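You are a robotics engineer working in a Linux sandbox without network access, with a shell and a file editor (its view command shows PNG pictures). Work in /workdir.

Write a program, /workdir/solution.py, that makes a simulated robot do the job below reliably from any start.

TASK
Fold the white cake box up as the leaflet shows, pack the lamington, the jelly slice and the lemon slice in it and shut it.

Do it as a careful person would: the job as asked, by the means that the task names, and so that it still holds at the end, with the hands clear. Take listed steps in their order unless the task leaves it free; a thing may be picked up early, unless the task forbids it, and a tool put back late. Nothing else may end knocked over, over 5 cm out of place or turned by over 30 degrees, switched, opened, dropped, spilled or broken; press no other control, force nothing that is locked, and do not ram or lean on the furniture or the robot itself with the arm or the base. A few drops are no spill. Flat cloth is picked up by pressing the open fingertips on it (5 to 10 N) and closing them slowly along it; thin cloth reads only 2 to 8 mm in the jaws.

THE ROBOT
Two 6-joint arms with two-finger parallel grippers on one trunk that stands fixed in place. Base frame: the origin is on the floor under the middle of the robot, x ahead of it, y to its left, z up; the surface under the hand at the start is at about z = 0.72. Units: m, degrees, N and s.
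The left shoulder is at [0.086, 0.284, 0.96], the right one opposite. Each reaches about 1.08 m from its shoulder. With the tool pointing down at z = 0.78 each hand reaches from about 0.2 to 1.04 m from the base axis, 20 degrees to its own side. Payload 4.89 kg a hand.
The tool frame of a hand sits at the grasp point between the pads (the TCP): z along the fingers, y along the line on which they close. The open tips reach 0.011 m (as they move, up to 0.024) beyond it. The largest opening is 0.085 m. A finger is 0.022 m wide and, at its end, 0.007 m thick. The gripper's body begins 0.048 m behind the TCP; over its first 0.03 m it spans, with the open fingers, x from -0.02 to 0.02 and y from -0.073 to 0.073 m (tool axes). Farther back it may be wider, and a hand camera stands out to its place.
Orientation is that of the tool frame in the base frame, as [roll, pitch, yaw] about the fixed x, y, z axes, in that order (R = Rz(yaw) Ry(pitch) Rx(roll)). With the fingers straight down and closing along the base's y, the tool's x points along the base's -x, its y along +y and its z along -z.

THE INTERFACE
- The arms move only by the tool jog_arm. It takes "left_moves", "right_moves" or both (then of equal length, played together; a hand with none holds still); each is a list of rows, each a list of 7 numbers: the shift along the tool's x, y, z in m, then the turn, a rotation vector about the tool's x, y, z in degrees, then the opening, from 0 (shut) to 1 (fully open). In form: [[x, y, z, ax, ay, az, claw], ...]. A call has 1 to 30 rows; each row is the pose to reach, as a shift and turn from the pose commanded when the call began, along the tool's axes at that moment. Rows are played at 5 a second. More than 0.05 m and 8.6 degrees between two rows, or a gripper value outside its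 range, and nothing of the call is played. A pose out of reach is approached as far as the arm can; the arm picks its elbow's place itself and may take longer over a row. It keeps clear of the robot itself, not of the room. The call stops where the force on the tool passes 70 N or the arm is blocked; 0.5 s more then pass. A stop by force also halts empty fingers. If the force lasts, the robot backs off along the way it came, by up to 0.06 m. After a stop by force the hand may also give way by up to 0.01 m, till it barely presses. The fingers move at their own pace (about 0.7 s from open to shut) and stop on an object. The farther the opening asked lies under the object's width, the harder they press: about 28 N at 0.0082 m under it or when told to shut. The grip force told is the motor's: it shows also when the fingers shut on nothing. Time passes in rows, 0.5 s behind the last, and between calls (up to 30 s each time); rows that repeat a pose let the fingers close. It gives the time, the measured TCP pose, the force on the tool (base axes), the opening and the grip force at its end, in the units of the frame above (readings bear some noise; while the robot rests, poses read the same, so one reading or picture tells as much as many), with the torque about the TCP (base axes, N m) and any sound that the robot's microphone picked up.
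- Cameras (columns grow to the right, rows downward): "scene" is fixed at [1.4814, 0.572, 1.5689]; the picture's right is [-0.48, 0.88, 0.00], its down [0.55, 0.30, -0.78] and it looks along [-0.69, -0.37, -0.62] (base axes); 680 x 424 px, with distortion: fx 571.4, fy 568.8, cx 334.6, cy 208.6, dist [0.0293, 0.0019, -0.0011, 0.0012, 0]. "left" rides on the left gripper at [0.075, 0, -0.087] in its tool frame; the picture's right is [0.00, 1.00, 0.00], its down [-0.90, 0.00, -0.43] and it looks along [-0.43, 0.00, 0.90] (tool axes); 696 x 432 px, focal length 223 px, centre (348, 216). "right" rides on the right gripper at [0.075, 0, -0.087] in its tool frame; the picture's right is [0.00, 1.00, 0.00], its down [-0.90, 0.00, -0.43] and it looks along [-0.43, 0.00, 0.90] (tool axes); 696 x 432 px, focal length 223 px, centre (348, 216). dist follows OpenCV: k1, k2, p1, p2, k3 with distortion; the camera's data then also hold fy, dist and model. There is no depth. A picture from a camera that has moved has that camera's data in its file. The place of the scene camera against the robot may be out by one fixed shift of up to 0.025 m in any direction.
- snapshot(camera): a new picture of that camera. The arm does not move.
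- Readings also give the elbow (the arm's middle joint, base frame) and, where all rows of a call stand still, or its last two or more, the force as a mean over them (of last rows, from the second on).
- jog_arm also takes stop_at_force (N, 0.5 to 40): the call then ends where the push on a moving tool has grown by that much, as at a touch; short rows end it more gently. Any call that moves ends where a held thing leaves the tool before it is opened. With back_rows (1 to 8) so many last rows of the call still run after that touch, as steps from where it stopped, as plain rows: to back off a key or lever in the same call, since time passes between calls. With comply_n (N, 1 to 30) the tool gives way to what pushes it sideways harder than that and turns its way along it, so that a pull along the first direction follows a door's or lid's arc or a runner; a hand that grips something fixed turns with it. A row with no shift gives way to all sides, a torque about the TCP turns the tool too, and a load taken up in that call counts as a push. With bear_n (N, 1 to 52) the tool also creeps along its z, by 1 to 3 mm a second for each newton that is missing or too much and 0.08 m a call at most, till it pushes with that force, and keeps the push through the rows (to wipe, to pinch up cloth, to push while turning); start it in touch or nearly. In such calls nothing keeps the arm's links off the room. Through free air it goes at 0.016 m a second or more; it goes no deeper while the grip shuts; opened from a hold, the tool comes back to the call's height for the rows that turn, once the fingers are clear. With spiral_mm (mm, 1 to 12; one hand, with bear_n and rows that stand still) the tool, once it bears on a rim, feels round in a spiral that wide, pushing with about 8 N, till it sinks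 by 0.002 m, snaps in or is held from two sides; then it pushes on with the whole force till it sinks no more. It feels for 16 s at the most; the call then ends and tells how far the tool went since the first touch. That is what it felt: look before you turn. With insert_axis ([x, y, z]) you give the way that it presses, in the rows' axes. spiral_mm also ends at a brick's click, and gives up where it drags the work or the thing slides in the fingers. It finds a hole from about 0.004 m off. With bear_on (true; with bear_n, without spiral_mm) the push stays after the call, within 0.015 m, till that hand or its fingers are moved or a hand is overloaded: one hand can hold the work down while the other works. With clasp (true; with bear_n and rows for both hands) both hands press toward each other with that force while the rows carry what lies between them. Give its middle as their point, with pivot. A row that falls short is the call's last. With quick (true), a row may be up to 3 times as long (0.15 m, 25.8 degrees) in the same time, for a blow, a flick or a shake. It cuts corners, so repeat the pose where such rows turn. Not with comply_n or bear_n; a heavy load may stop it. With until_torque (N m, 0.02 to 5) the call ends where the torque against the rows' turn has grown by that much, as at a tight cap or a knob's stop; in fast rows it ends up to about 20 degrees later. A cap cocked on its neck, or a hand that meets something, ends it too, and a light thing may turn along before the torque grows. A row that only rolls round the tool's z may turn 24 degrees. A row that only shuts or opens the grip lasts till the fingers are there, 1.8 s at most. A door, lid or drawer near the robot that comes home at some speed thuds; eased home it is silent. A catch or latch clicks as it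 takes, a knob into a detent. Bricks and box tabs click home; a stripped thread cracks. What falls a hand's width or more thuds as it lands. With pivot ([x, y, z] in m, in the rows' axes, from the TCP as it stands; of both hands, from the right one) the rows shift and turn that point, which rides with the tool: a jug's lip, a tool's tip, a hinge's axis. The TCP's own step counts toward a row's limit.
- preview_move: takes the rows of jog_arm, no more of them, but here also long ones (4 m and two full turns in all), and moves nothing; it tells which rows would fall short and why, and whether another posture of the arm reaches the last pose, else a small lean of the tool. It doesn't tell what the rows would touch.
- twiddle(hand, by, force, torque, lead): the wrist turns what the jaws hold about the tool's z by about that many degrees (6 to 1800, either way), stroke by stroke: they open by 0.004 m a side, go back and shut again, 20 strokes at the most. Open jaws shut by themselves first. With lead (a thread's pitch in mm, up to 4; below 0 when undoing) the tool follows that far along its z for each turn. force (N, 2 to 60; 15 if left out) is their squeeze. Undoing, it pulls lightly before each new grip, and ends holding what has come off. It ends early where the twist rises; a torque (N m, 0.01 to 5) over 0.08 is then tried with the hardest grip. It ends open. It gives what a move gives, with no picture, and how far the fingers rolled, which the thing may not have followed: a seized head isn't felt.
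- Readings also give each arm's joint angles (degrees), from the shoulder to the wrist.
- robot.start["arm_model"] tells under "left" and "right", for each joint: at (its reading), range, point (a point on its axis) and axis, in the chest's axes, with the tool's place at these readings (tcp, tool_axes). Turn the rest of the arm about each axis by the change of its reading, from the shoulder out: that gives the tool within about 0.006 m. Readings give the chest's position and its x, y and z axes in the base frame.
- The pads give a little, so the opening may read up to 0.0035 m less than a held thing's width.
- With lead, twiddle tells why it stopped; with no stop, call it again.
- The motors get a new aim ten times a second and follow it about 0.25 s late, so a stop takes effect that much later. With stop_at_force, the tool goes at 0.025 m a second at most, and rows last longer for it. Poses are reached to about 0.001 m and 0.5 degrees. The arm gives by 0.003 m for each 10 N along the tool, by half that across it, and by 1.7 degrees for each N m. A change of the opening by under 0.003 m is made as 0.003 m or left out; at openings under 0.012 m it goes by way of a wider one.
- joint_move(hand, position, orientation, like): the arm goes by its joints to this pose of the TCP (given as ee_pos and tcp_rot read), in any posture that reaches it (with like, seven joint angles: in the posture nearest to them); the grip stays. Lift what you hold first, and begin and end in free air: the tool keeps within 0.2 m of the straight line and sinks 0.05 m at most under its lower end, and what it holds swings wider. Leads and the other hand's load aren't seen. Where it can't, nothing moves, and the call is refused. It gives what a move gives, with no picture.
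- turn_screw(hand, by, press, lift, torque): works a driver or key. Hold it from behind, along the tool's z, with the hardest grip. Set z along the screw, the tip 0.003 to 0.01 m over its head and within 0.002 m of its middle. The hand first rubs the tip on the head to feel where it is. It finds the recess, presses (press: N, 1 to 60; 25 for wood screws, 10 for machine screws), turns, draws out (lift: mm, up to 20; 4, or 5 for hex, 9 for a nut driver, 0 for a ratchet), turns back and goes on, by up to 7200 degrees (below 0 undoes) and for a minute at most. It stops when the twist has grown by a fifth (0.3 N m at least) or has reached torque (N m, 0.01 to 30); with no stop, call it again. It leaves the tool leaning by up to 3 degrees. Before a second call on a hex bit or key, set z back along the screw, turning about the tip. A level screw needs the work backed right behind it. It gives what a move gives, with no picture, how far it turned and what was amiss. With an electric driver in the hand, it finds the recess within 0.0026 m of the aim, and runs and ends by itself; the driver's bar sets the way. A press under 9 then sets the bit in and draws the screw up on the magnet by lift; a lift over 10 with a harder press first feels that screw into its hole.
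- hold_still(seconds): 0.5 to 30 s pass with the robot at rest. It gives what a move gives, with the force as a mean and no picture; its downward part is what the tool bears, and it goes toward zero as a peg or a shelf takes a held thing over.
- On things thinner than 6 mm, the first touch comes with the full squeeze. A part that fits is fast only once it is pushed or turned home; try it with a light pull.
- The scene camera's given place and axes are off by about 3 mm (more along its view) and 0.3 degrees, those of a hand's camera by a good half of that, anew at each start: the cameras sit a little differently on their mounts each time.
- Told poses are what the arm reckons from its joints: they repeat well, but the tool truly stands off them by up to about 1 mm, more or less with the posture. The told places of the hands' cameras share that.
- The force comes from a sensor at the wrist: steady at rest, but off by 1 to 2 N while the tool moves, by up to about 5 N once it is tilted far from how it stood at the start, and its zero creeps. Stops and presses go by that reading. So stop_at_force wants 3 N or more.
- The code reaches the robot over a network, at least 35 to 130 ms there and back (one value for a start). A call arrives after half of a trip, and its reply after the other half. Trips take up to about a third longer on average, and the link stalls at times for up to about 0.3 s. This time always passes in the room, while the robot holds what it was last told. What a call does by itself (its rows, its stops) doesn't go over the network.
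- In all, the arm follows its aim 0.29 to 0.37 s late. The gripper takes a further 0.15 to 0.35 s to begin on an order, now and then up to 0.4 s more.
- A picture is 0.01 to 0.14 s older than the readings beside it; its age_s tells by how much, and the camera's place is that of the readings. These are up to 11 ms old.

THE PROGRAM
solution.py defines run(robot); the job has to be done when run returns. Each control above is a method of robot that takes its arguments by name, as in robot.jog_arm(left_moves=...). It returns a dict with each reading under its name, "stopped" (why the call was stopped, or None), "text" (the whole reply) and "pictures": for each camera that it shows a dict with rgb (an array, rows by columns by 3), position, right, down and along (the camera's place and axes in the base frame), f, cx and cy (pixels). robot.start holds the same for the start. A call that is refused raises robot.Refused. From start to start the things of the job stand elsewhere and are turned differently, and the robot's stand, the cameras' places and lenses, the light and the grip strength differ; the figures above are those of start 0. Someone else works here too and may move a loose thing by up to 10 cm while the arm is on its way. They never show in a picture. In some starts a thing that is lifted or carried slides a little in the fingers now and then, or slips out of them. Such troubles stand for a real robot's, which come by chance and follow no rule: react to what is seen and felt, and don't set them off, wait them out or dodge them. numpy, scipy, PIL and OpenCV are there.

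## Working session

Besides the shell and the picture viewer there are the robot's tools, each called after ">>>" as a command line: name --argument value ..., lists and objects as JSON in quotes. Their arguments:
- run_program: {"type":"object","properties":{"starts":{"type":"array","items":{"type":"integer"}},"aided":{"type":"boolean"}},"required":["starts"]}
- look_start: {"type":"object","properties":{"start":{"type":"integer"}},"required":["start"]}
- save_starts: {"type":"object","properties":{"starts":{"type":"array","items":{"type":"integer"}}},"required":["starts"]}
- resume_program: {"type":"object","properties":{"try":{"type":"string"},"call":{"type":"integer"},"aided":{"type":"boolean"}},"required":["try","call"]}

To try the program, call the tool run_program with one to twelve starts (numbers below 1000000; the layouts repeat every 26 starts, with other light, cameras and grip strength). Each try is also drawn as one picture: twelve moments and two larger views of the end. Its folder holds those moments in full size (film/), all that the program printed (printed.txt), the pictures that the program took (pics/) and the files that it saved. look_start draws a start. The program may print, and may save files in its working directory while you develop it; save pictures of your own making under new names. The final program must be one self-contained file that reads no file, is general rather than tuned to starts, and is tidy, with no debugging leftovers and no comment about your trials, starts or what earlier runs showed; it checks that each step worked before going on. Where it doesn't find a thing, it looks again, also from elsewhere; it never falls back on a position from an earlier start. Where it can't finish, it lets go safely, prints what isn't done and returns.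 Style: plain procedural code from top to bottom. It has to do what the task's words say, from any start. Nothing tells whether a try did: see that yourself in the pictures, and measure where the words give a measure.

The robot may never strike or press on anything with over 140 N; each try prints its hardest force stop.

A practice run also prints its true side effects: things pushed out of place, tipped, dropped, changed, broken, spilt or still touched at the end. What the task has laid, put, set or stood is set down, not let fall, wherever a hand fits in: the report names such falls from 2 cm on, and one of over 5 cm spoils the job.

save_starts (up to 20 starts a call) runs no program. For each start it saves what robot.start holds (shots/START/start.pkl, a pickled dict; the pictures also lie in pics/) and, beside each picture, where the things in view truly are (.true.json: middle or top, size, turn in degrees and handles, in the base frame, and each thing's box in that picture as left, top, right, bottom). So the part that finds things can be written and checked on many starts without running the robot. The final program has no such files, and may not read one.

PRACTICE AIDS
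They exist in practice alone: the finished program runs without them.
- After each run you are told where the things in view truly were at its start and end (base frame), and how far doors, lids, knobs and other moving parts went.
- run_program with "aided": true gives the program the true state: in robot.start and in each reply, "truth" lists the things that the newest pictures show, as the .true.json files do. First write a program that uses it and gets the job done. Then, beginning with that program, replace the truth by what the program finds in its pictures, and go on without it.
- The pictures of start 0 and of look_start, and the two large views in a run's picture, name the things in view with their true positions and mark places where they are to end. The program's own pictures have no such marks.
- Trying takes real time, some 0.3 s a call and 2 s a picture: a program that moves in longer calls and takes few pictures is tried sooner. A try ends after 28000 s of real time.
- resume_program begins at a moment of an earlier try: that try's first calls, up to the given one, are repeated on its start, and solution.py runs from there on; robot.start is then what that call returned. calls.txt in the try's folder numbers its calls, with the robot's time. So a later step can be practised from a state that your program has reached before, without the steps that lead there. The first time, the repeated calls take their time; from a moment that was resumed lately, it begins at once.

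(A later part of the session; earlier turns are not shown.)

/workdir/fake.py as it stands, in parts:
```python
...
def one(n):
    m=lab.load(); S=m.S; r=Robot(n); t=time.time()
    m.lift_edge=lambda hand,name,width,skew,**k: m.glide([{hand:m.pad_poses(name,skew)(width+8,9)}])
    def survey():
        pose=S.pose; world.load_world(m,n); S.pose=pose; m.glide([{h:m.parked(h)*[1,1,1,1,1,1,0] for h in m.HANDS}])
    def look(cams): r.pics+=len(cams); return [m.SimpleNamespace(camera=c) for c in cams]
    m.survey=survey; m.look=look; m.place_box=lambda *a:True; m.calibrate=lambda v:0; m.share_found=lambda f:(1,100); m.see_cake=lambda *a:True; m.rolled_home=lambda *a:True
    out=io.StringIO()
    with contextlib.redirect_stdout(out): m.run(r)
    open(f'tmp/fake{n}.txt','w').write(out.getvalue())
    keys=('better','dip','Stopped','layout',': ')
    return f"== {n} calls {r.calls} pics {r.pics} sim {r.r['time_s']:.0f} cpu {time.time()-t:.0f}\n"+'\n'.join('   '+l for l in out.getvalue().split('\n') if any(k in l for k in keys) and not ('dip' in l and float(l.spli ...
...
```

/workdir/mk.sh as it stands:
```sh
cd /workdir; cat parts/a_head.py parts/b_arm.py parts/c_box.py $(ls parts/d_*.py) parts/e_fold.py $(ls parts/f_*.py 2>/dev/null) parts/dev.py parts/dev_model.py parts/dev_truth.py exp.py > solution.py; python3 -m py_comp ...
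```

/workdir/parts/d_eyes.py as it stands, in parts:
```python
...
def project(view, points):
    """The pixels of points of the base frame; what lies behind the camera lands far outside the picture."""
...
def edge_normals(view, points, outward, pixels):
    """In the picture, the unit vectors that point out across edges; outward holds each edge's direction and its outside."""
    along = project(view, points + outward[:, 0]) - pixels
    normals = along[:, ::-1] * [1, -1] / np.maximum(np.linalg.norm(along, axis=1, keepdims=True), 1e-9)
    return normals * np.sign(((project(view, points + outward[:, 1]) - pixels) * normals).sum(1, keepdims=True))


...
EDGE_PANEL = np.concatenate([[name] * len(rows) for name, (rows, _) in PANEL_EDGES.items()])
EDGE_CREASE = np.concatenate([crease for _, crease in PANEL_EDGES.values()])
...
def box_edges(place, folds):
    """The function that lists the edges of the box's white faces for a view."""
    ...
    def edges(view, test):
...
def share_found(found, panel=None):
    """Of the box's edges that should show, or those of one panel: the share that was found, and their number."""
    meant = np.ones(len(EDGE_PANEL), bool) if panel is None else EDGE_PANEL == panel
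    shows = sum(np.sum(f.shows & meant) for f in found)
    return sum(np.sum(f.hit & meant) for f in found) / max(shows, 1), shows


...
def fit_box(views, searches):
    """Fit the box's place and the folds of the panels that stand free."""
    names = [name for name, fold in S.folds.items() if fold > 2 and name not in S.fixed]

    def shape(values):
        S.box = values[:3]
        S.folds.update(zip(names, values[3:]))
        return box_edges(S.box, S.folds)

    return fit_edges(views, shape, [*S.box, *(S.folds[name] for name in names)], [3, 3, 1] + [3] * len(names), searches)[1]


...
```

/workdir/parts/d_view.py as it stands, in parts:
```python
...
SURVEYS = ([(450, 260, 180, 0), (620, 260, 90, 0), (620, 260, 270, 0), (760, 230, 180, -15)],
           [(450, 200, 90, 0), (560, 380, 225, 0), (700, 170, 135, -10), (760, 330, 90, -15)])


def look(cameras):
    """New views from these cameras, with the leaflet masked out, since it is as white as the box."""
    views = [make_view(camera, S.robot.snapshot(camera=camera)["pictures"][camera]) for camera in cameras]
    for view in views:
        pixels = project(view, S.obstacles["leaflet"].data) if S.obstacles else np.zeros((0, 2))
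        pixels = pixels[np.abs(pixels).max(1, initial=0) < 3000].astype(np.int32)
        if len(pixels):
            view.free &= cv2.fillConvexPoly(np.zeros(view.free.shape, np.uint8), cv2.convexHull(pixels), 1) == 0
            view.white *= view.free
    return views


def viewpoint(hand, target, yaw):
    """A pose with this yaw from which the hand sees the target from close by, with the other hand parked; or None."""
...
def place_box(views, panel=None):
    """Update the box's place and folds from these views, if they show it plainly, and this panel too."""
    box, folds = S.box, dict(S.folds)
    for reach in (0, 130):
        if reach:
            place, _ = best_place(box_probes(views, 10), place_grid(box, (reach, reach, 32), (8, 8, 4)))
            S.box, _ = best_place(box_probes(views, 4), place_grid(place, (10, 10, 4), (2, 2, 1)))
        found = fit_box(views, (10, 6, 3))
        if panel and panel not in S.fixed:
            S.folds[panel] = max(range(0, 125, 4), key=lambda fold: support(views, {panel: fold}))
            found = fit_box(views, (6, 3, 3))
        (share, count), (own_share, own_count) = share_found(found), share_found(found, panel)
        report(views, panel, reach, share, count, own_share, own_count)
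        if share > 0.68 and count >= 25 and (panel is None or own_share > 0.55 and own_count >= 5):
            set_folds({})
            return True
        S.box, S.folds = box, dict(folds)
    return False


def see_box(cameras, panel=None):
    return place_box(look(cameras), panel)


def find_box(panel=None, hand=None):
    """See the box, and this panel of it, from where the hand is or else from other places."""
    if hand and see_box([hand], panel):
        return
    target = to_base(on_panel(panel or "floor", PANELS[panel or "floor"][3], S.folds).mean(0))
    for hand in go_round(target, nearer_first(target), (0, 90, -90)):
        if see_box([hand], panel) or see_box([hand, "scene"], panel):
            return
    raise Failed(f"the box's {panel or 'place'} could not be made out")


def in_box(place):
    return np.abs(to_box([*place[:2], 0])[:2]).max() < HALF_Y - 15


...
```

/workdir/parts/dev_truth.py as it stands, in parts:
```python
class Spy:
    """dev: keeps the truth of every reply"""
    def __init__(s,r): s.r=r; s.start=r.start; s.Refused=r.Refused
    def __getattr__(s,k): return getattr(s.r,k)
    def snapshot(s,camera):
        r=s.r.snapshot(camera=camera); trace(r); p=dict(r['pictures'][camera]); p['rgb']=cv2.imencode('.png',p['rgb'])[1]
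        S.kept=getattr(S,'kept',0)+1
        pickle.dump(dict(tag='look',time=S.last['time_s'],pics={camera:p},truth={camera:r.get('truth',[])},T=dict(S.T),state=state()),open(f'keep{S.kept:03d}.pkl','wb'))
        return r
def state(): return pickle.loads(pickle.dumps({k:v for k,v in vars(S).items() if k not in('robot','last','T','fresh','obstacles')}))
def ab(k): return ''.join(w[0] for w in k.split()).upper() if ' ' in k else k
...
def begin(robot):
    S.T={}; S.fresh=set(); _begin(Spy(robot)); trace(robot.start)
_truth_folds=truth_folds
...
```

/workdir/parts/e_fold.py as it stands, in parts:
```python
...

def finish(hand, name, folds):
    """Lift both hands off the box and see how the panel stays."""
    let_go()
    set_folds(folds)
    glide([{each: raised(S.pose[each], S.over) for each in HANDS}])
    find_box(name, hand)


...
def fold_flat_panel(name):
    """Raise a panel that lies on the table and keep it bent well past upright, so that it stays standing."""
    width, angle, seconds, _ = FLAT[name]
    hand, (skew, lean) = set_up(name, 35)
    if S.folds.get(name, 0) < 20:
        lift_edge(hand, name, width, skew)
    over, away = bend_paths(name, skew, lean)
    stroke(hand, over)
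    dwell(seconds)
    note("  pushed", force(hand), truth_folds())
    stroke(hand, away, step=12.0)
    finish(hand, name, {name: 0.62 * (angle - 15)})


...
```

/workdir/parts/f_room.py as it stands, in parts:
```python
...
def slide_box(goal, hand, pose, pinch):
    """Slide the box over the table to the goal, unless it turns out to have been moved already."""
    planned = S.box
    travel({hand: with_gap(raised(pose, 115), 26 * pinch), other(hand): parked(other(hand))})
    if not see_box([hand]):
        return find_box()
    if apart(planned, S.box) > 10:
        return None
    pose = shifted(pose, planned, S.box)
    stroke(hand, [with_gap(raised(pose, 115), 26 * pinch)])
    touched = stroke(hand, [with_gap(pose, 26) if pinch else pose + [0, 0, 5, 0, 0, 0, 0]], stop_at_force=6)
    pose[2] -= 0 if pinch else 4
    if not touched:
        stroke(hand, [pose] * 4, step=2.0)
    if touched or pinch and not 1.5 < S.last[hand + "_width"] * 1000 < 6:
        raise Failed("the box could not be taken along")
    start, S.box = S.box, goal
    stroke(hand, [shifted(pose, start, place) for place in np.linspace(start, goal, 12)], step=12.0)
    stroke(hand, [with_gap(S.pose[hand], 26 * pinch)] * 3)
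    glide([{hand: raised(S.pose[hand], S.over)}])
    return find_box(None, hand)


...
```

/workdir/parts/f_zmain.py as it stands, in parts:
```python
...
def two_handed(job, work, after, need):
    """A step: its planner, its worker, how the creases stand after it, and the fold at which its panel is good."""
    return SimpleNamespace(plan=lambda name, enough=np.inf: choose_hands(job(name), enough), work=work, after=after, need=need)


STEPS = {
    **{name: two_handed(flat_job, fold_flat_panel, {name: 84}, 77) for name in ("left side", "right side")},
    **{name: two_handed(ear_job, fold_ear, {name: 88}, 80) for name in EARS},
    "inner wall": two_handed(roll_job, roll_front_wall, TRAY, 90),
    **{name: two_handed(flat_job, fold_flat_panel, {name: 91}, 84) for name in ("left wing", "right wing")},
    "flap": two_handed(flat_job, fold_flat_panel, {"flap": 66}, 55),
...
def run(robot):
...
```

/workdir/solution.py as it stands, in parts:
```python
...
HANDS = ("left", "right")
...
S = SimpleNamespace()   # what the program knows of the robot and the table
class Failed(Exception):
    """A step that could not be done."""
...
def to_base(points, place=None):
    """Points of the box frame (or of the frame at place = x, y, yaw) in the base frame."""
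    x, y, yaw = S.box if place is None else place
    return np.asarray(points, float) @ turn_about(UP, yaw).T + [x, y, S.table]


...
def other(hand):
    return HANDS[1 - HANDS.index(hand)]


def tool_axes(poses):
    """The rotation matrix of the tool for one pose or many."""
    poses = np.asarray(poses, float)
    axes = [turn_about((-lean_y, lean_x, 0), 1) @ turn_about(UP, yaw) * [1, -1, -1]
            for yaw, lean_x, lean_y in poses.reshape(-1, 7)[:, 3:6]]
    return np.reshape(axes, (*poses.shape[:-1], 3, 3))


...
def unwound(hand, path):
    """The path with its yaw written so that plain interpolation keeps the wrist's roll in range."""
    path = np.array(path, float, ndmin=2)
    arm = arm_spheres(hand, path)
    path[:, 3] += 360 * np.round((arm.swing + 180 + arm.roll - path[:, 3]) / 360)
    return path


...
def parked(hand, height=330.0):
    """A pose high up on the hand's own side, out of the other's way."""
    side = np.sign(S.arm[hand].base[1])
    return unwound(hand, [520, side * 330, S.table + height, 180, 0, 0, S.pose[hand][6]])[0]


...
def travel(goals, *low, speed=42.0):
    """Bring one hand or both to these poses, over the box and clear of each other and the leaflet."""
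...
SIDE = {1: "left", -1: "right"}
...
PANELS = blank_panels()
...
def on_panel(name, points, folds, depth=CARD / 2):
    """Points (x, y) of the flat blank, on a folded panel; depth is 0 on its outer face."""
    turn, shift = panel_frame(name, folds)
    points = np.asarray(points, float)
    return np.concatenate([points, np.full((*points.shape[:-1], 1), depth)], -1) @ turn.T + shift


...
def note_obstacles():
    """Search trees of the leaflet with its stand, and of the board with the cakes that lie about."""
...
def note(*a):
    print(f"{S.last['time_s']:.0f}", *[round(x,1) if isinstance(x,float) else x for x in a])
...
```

View /workdir/tmp/m.png

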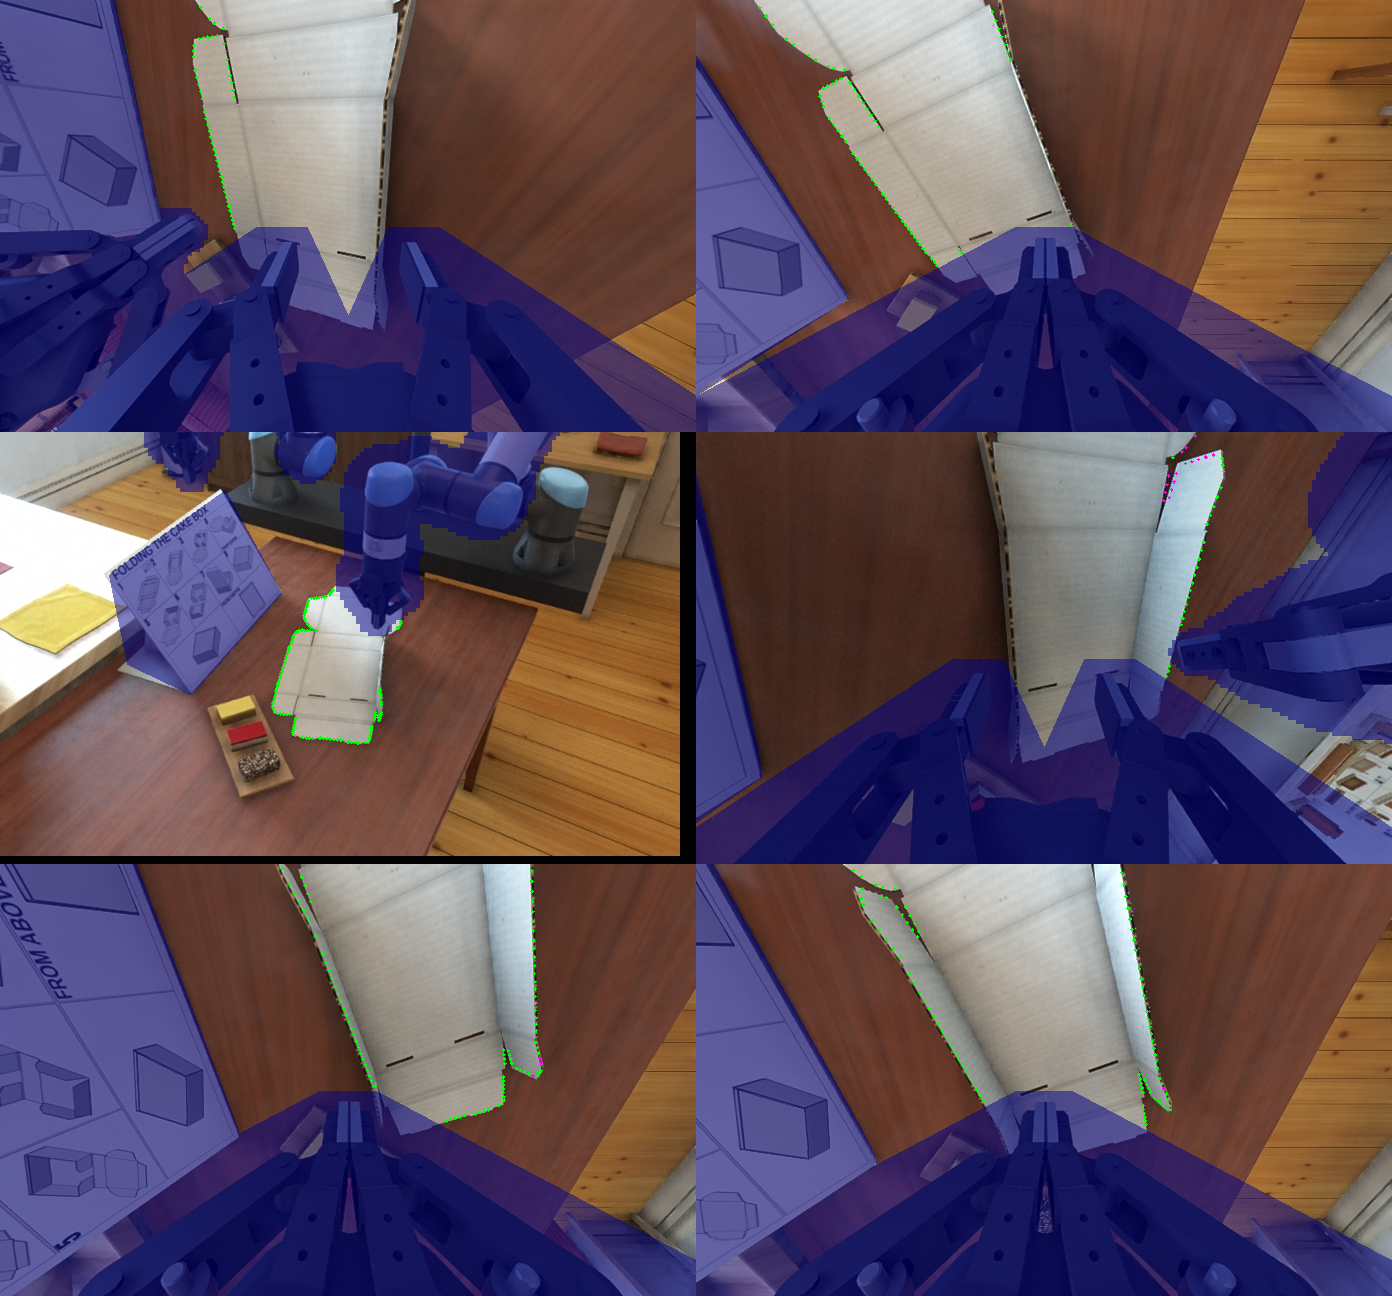

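```bash
cd /workdir && head -12 runs/036_start0/calls.txt | cut -c1-200; tail -3 runs/036_start0/calls.txt | cut -c1-200; cat world.py; cat tmp/dbg.py tmp/pick.py
```

```text
1 1.6 s jog_arm
2 3.9 s jog_arm
3 3.9 s snapshot
4 4.0 s snapshot
5 7.7 s jog_arm
6 7.8 s snapshot
7 7.9 s snapshot
8 13.7 s jog_arm
9 13.8 s snapshot
10 13.9 s snapshot
11 17.6 s jog_arm
12 17.6 s snapshot
165 398.2 s snapshot
166 398.3 s snapshot
167 401.8 s jog_arm
# offline world of a layout, from truth files and the survey results
import json,glob,pickle,numpy as np
TH=pickle.load(open('/workdir/tmp/things.pkl','rb'))
def load_world(m,n):
    S=m.S; T={}
    m.read_arm_model(pickle.load(open(f'/workdir/shots/{n}/start.pkl','rb')))
    for f in glob.glob(f'/workdir/shots/{n}/pics/*.true.json'):
        for t in json.load(open(f))['things']: T[t['name']]=t
    P=lambda k,d=0:np.r_[1000*np.array(T[k]['centre'][:2]),m.wrap(T[k]['yaw']+d)]
    S.table=720.0; S.box=P('white cake box',-90); S.folds={}; m.set_folds({}); S.packed=[]; S.holding=None; S.layout=None; S.locked=False
    S.blocks={k:(P(k),10) for k in m.CAKES}
    a,b=P('lamington'),P('lemon slice'); S.blocks['board']=(np.r_[(a+b)[:2]/2,m.bearing(a-b)+90],0)
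    if n in TH: S.leaflet,S.corners=TH[n]['leaflet'],TH[n]['corners']
    elif 'cake box leaflet' in T:
        S.leaflet=P('cake box leaflet',-90); y=S.leaflet[1]-110; S.corners=np.array([[200,y],[1350,y+780]])
    else: S.leaflet=np.array([1190,-200,177.0]); S.corners=np.array([[520,-660],[1300,510]])
    m.note_obstacles()
    S.pose={h:np.zeros(7) for h in m.HANDS}; S.pose={h:m.parked(h) for h in m.HANDS}
LAYOUTS=[i for i in range(26) if i!=17]
import sys; sys.path.insert(0,'.')
import fake,lab,numpy as np
load=lab.load
def patched():
    m=load(); rd=m.route_dip; tr=m.travel
    def travel(goals,*a,**k):
        try: tr(goals,*a,**k)
        except m.Failed:
            S=m.S; start=dict(S.pose)
            for route in list(m.routes(start,{h:m.unwound(h,g)[0] for h,g in goals.items()},a))[:2]:
                now, poses = dict(start), {hand: [] for hand in m.HANDS}
                for leg in route:
                    goal = {**now, **leg}
                    count = 1 + max(len(m.filled([now[hand], goal[hand]],60,30)) for hand in m.HANDS)
                    for hand in m.HANDS: poses[hand] += list(np.linspace(now[hand], goal[hand], count))
                    now = goal
                arms=[m.arm_spheres(h,np.array(poses[h])) for h in m.HANDS]; card=m.standing_card()
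                print('start',start,'route',route,file=sys.stderr)
                print('mutual',m.mutual_clearance(*arms).round(),file=sys.stderr)
                for a in arms: print('room',m.path_clearance(a).round(),'\nspare',a.spare.round(),'\ncard',m.clearance(a,card).round(),file=sys.stderr)
            sys.exit()
    m.travel=travel; return m
lab.load=patched
fake.one(int(sys.argv[1]))
import sys; sys.path.insert(0,'.')
import lab,world,numpy as np,itertools
m=lab.load(); S=m.S
for n in world.LAYOUTS:
    world.load_world(m,n); s=f'{n:2d}'; worst=99
    for name in m.CAKES:
        best=(-999,)
        for hand in m.HANDS:
            p=m.astride(hand,[S.blocks[name][0]],10,(0,10,-10,20,-20),54,None,(name,'board')); k=p.room.argmax()
            best=max(best,(p.room[k].round(),hand[0],p.leans[k],p.skews[k]))
        s+=f" | {name[:5]} {S.blocks[name][0].round()} {[x if isinstance(x,str) else int(x) for x in best]}"; worst=min(worst,best[0])
    if worst<15: print(s)
```

```bash
cd /workdir && python3 - <<'EOF'
import re
p='parts/d_view.py'; s=open(p).read()
old=s[s.index('def find_box('):s.index('def in_box(')]
new='''def viewpoints(panel):
    """Hands and poses from which the box and the swing of this panel would show best, unlike each other."""
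    fold, own = S.folds.get(panel, 0), (EDGE_PANEL == panel) & ~EDGE_CREASE
    shapes = [box_edges(S.box, {**S.folds, panel: fold + change}) for change in (-8, 8)]
    middle, found = on_panel(panel, PANELS[panel][3], S.folds).mean(0) * [1, 1, 0], []
    for hand, yaw, x, y in itertools.product(HANDS, (0, 90, 180, 270), (-90, 0, 90), (-90, 0, 90)):
        pose = viewpoint(hand, to_base(middle + [x, y, 0]), S.box[2] + yaw)
        if pose is None:
            continue
        axes = tool_axes(pose)
        view = SimpleNamespace(camera=hand, position=pose[:3] + axes @ CAMERA_AT, axes=CAMERA_AXES @ axes.T,
                               focal=np.full(2, 223.0), centre=np.zeros(2), dist=[0])
        (points, outward, shows), (swung, _, still_shows) = (edges(view, True) for edges in shapes)
        pixels = project(view, points)
        shows &= still_shows & (np.abs(pixels - [0, -100]) < [320, 100]).all(1)
        swing = np.abs(((project(view, swung) - pixels) * edge_normals(view, points, outward, pixels)).sum(1))
        worth = min(swing[shows & own].clip(max=12).sum() / 150, 1) + min(shows.sum() / 250, 0.5)
        way = np.linalg.norm((unwound(hand, pose)[0] - S.pose[hand])[:4] * [1, 1, 1, 4])
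        found.append((worth - way / 5000, hand, pose, view.position))
    while found:
        _, hand, pose, position = max(found, key=lambda entry: entry[0])
        found = [entry for entry in found if np.linalg.norm(entry[3] - position) > 80]
        yield hand, pose


def find_box(panel=None):
    """See the box, and this panel of it, from one place after another."""
    for hand, pose in itertools.islice(viewpoints(panel or "floor"), 5):
        travel({hand: pose, other(hand): parked(other(hand))})
        if see_box([hand], panel) or see_box([hand, "scene"], panel):
            return
    raise Failed(f"the box's {panel or 'place'} could not be made out")


'''
s=s.replace(old,new)
s=s.replace('''own_share > 0.55 and own_count >= 5''','''own_share > 0.65 and own_count >= 5''')
s=s.replace('''def look(cameras):''','''# A hand's camera in the frame of its tool.
CAMERA_AT = np.array([75.0, 0, -87])
CAMERA_AXES = np.array([[0, 1, 0], [-0.9, 0, -0.43], [-0.43, 0, 0.9]])


def look(cameras):''').replace('''(760, 330, 90, -15)])


# A hand''','''(760, 330, 90, -15)])
# A hand''')
open(p,'w').write(s)
p='parts/d_eyes.py'; s=open(p).read()
s=s.replace('''    """Of the box's edges that should show, or those of one panel: the share that was found, and their number."""
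    meant = np.ones(len(EDGE_PANEL), bool) if panel is None else EDGE_PANEL == panel''','''    """Of the box's edges that should show, or the free ones of a panel: the share that was found, and their number."""
    meant = np.ones(len(EDGE_PANEL), bool) if panel is None else (EDGE_PANEL == panel) & ~EDGE_CREASE''')
s=s.replace("if fold > 2 and name not in S.fixed","if abs(fold) > 2 and name not in S.fixed")
open(p,'w').write(s)
p='parts/e_fold.py'; s=open(p).read()
s=s.replace('''def finish(hand, name, folds):''','''def finish(name, folds):''').replace("    find_box(name, hand)","    find_box(name)")
s=s.replace("finish(hand, name, {name: 0.62 * (angle - 15)})","finish(name, {**STEPS[name].after, name: 0.62 * (angle - 15)})").replace("finish(hand, ","finish(")
open(p,'w').write(s)
p='parts/f_lid.py'; s=open(p).read(); s=s.replace("finish(hand, ","finish("); open(p,'w').write(s)
p='parts/f_room.py'; s=open(p).read(); s=s.replace("return find_box(None, hand)","return see_box([hand]) or find_box()"); open(p,'w').write(s)
p='parts/f_zmain.py'; s=open(p).read()
s=s.replace('''    **{name: two_handed(flat_job, fold_flat_panel, {name: 84}, 77) for name in ("left side", "right side")},''','''    **{f"{side} side": two_handed(flat_job, fold_flat_panel, {f"{side} side": 84, f"{side} front ear": -9, f"{side} back ear": -9}, 77)
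       for side in SIDE.values()},''')
s=s.replace('''                break
            try:''','''                break
            checkpoint(name)
            try:''')
open(p,'w').write(s)
p='parts/dev_truth.py'; s=open(p).read()
s=s.replace('''    def __getattr__(s,k): return getattr(s.r,k)
    def snapshot(s,camera):
''','''    def __getattr__(s,k):
        f=getattr(s.r,k)
        def g(**a): S.calls+=1; return f(**a)
        return g
    def snapshot(s,camera):
        S.calls+=1
''')
s=s.replace("    S.T={}; S.fresh=set(); _begin","    S.calls=0; S.T={}; S.fresh=set(); _begin")
s+='''def checkpoint(name):
    note('CHECKPOINT',name,S.calls)
    if not getattr(S,'nock',0): pickle.dump((state(),S.T,{k:v for k,v in S.last.items() if k not in('pictures','truth')}),open(f'ck{S.calls:03d}.pkl','wb'))
def resume(robot,blob):
    import base64,zlib
    st,T,last=pickle.loads(zlib.decompress(base64.b64decode(blob))); vars(S).update(st); S.T=T; S.fresh=set(); S.last=last; S.robot=Spy(robot); note_obstacles()
    global begin,survey,calibrate_close
    begin=lambda r:None; survey=lambda:None; calibrate_close=lambda:True
'''
open(p,'w').write(s)
open('res.sh','w').write('''# usage: sh res.sh RUN CALL [extra python]  -> solution.py resumes there; no args -> plain
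cd /workdir
if [ -z "$1" ]; then : > exp.py; else
python3 - "$@" <<'PY'
import sys,base64,zlib
b=base64.b64encode(zlib.compress(open(f'runs/{sys.argv[1]}/ck{int(sys.argv[2]):03d}.pkl','rb').read())).decode()
open('exp.py','w').write(f"_run=run\\ndef run(robot):\\n    resume(robot,'{b}')\\n    {sys.argv[3] if len(sys.argv)>3 else 'pass'}\\n    _run(robot)\\n")
PY
fi
sh mk.sh
''')
s=open('fake.py').read().replace("m.survey=survey;","S.nock=1; m.survey=survey;"); open('fake.py','w').write(s)
EOF
sh res.sh; OMP_NUM_THREADS=1 timeout 500 python3 fake.py 0 9
```

```text
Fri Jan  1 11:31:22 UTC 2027
== 0 calls 203 pics 58 sim 614 cpu 15
   485 lamington 25 left layout 90 lean -12 skew 0 tilt 0
   515 jelly slice 25 left layout 90 lean 12 skew 0 tilt 0
   542 lemon slice 30 left layout 90 lean 12 skew 0 tilt 0
== 9 calls 214 pics 60 sim 621 cpu 21
   147 better place right front ear [ 807. -166.   65.] 10 of 10 60 (array([ 610., -160.,  110.]), 'left')
   491 lamington 26 left layout 180 lean 0 skew 0 tilt 0
   519 jelly slice 26 left layout 180 lean 0 skew 0 tilt 0
   546 lemon slice 31 left layout 180 lean 0 skew 0 tilt 0
```

>>> run_program --starts '[0]' --aided true

```text
start 0: the program ran to its end; ended at 763 s after 364 calls; force stops 0; side effects: none; picture: runs/037_start0/film.png
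truly, at the start (base frame, m): white cake box middle [0.63, 0.129, 0.721], turned 111.0 degrees; lamington middle [0.946, 0.124, 0.743], turned 146.0 degrees; white cake box inside top [0.628, 0.129, 0.723], turned 111.0 degrees; jelly slice middle [0.9, 0.065, 0.742], turned 139.0 degrees; lemon slice middle [0.854, 0.006, 0.742], turned 144.0 degrees; cake box leaflet middle [0.645, -0.236, 0.853], turned -174.0 degrees; white cake box right front ear middle [0.697, 0.27, 0.721], turned to -0.0 degrees (shut 90.0, open 0.0); white cake box right side middle [0.592, 0.231, 0.721], turned to -0.0 degrees (shut 90.0, open 0.0); white cake box left back ear middle [0.563, -0.011, 0.721], turned to 0.0 degrees (shut 90.0, open 0.0); white cake box left lid wing middle [0.454, -0.041, 0.721], turned to 0.0 degrees (shut 90.0, open 0.0); white cake box right back ear middle [0.487, 0.191, 0.721], turned to 0.0 degrees (shut 90.0, open 0.0); white cake box left side middle [0.668, 0.028, 0.721], turned to -0.0 degrees (shut 90.0, open 0.0); white cake box lid middle [0.423, 0.051, 0.721], turned to 0.0 degrees (shut 90.0, open 0.0); white cake box front wall middle [0.736, 0.169, 0.721], turned to -0.0 degrees (shut 90.0, open 0.0); white cake box back wall middle [0.524, 0.089, 0.721], turned to -0.0 degrees (shut 90.0, open 0.0); white cake box wall top middle [0.764, 0.18, 0.721], turned to -0.0 degrees (shut 90.0, open 0.0)
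truly, at the end (base frame, m): white cake box middle [0.636, 0.133, 0.722], turned 111.0 degrees; lamington middle [0.946, 0.124, 0.743], turned 146.0 degrees; white cake box inside top [0.635, 0.132, 0.723], turned 111.0 degrees; jelly slice middle [0.9, 0.065, 0.742], turned 139.0 degrees; lemon slice middle [0.854, 0.006, 0.742], turned 144.0 degrees; white cake box right lid wing middle [0.399, 0.124, 0.742], turned to 92.4 degrees (shut 90.0, open 0.0); white cake box right back ear middle [0.538, 0.153, 0.75], turned to 86.5 degrees (shut 90.0, open 0.0); cake box leaflet middle [0.645, -0.236, 0.853], turned -174.0 degrees; white cake box lid flap middle [0.345, 0.022, 0.742], turned to 67.1 degrees (shut 90.0, open 0.0); white cake box lid middle [0.429, 0.054, 0.721], turned to 0.0 degrees (shut 90.0, open 0.0); white cake box left lid wing middle [0.454, -0.02, 0.742], turned to 89.3 degrees (shut 90.0, open 0.0); white cake box left back ear middle [0.576, 0.052, 0.75], turned to 87.0 degrees (shut 90.0, open 0.0); white cake box back wall middle [0.53, 0.092, 0.722], turned to -0.0 degrees (shut 90.0, open 0.0); white cake box right side middle [0.607, 0.21, 0.748], turned to 86.5 degrees (shut 90.0, open 0.0); white cake box left side middle [0.666, 0.055, 0.748], turned to 85.9 degrees (shut 90.0, open 0.0); white cake box inner wall middle [0.721, 0.165, 0.776], turned to 37.7 degrees (shut 90.0, open 0.0)
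truly, parts that move: white cake box right front ear turns from 90 (shut) to 0 (open) degrees: -0 at the start, -27.2 to 148.8 on the way, 84.6 at the end; white cake box right side turns from 90 (shut) to 0 (open) degrees: -0 at the start, -0 to 146 on the way, 86.5 at the end; white cake box left back ear turns from 90 (shut) to 0 (open) degrees: 0 at the start, -22 to 153.2 on the way, 87 at the end; white cake box left lid wing turns from 90 (shut) to 0 (open) degrees: 0 at the start, 0 to 152.7 on the way, 89.3 at the end; white cake box right back ear turns from 90 (shut) to 0 (open) degrees: 0 at the start, -27.1 to 151.9 on the way, 86.5 at the end; white cake box left side turns from 90 (shut) to 0 (open) degrees: -0 at the start, -0 to 144.2 on the way, 85.9 at the end; white cake box lid turns from 90 (shut) to 0 (open) degrees: 0 at the start, 0 to 0.1 on the way, 0 at the end; white cake box front wall turns from 90 (shut) to 0 (open) degrees: -0 at the start, -0 to 89.1 on the way, 50.5 at the end
e#123 ls back wall  0.64/324 own 1.00/7 = 0 err(2.3,2.0,-0.1) BW=0/-0 FW=90/50 IW=95/38 LFE=90/85 LS=90/86 RFE=90/87 RS=90/86 WT=85/75
741   see#123 ls back wall SEARCH 0.65/324 own 1.00/7 = 0 err(2.6,2.0,-0.1) BW=0/-0 FW=90/50 IW=95/38 LBE=90/86 LFE=90/85 LS=90/86 RFE=90/87 RS=90/86 WT=85/75
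745   see#124 l back wall  0.51/186 own 0.50/14 = 0 err(-1.4,-1.6,-0.5) BW=0/-0 flap=60/67 IW=95/38 LS=90/86 RFE=90/87 RS=90/86
745   see#124 l back wall SEARCH 0.51/186 own 0.50/14 = 0 err(-1.4,-1.6,-0.5) BW=0/-0 flap=60/67 IW=95/38 LS=90/86 RFE=90/87 RS=90/86
745   see#126 ls back wall  0.58/322 own 0.00/7 = 0 err(1.9,4.5,0.5) BW=0/-0 IW=95/38 LS=90/86 RBE=90/87 RFE=90/87 RS=90/86
745   see#126 ls back wall SEARCH 0.59/321 own 0.00/7 = 0 err(2.0,4.5,0.5) BW=0/-0 IW=95/38 LS=90/86 RBE=91/87 RFE=90/87 RS=90/86
749   see#127 l back wall  0.53/195 own 1.00/7 = 0 err(0.9,2.4,-0.1) BW=0/-0 IW=95/38 LFE=90/85 LS=90/86 RS=90/86
749   see#127 l back wall SEARCH 0.54/194 own 0.86/7 = 0 err(-20.1,2.4,-0.0) BW=0/-0 IW=95/38 LFE=90/85 LS=90/86 RS=90/86
749   see#129 ls back wall  0.64/345 own 1.00/7 = 0 err(2.8,2.4,-0.1) BW=0/-0 IW=95/38 LBE=90/86 LFE=90/85 LS=90/86 RS=90/86
749   see#129 ls back wall SEARCH 0.64/344 own 1.00/7 = 0 err(3.0,2.4,-0.1) BW=0/-0 flap=70/67 IW=95/38 LBE=91/86 LFE=90/85 LS=90/86 RS=90/86
753   see#130 l back wall  0.51/159 own 0.50/10 = 0 err(1.6,-1.5,-0.7) BW=0/-0 FW=90/50 IW=95/38 LFE=90/85 LS=90/86 RFE=90/87 RS=90/86 WT=85/75
753   see#130 l back wall SEARCH 0.60/108 own 0.00/0 = 84 err(-24.9,-1.7,-0.1) BW=84/-0 FW=90/50 IW=95/38 LFE=90/85 LS=90/86 RFE=90/87 RS=90/86 RW=85/89 WT=85/75
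753   see#132 ls back wall  0.52/297 own 0.50/10 = 0 err(2.2,-1.4,-0.7) BW=0/-0 FW=90/50 IW=95/38 LFE=90/85 LS=90/86 RFE=90/87 RS=90/86 WT=85/75
753   see#132 ls back wall SEARCH 0.43/223 own 0.88/8 = 92 err(-24.7,0.1,-0.0) BW=92/-0 FW=90/50 IW=95/38 LFE=90/85 LS=90/86 RFE=90/87 RS=90/86 RW=85/89 WT=85/75
758   see#133 l back wall  0.49/217 own 1.00/7 = 0 err(-0.0,2.1,-0.0) BW=0/-0 LFE=90/85 LS=90/86 RS=90/86
758   see#133 l back wall SEARCH 0.52/218 own 1.00/7 = 0 err(-16.3,2.2,-0.0) BW=0/-0 LFE=90/85 LS=90/86 RS=90/86
758   see#135 ls back wall  0.61/379 own 1.00/7 = 0 err(2.6,2.4,-0.0) BW=0/-0 flap=70/67 LBE=91/86 LFE=90/85 LS=90/86 RS=90/86
758   see#135 ls back wall SEARCH 0.63/379 own 1.00/7 = 0 err(8.6,2.4,-0.0) BW=0/-0 flap=80/67 LBE=90/86 LFE=90/85 LS=90/86 RBE=95/87 RS=90/86
Stopped: the box's back wall could not be made out. Not done: back wall, cakes, lid.
```

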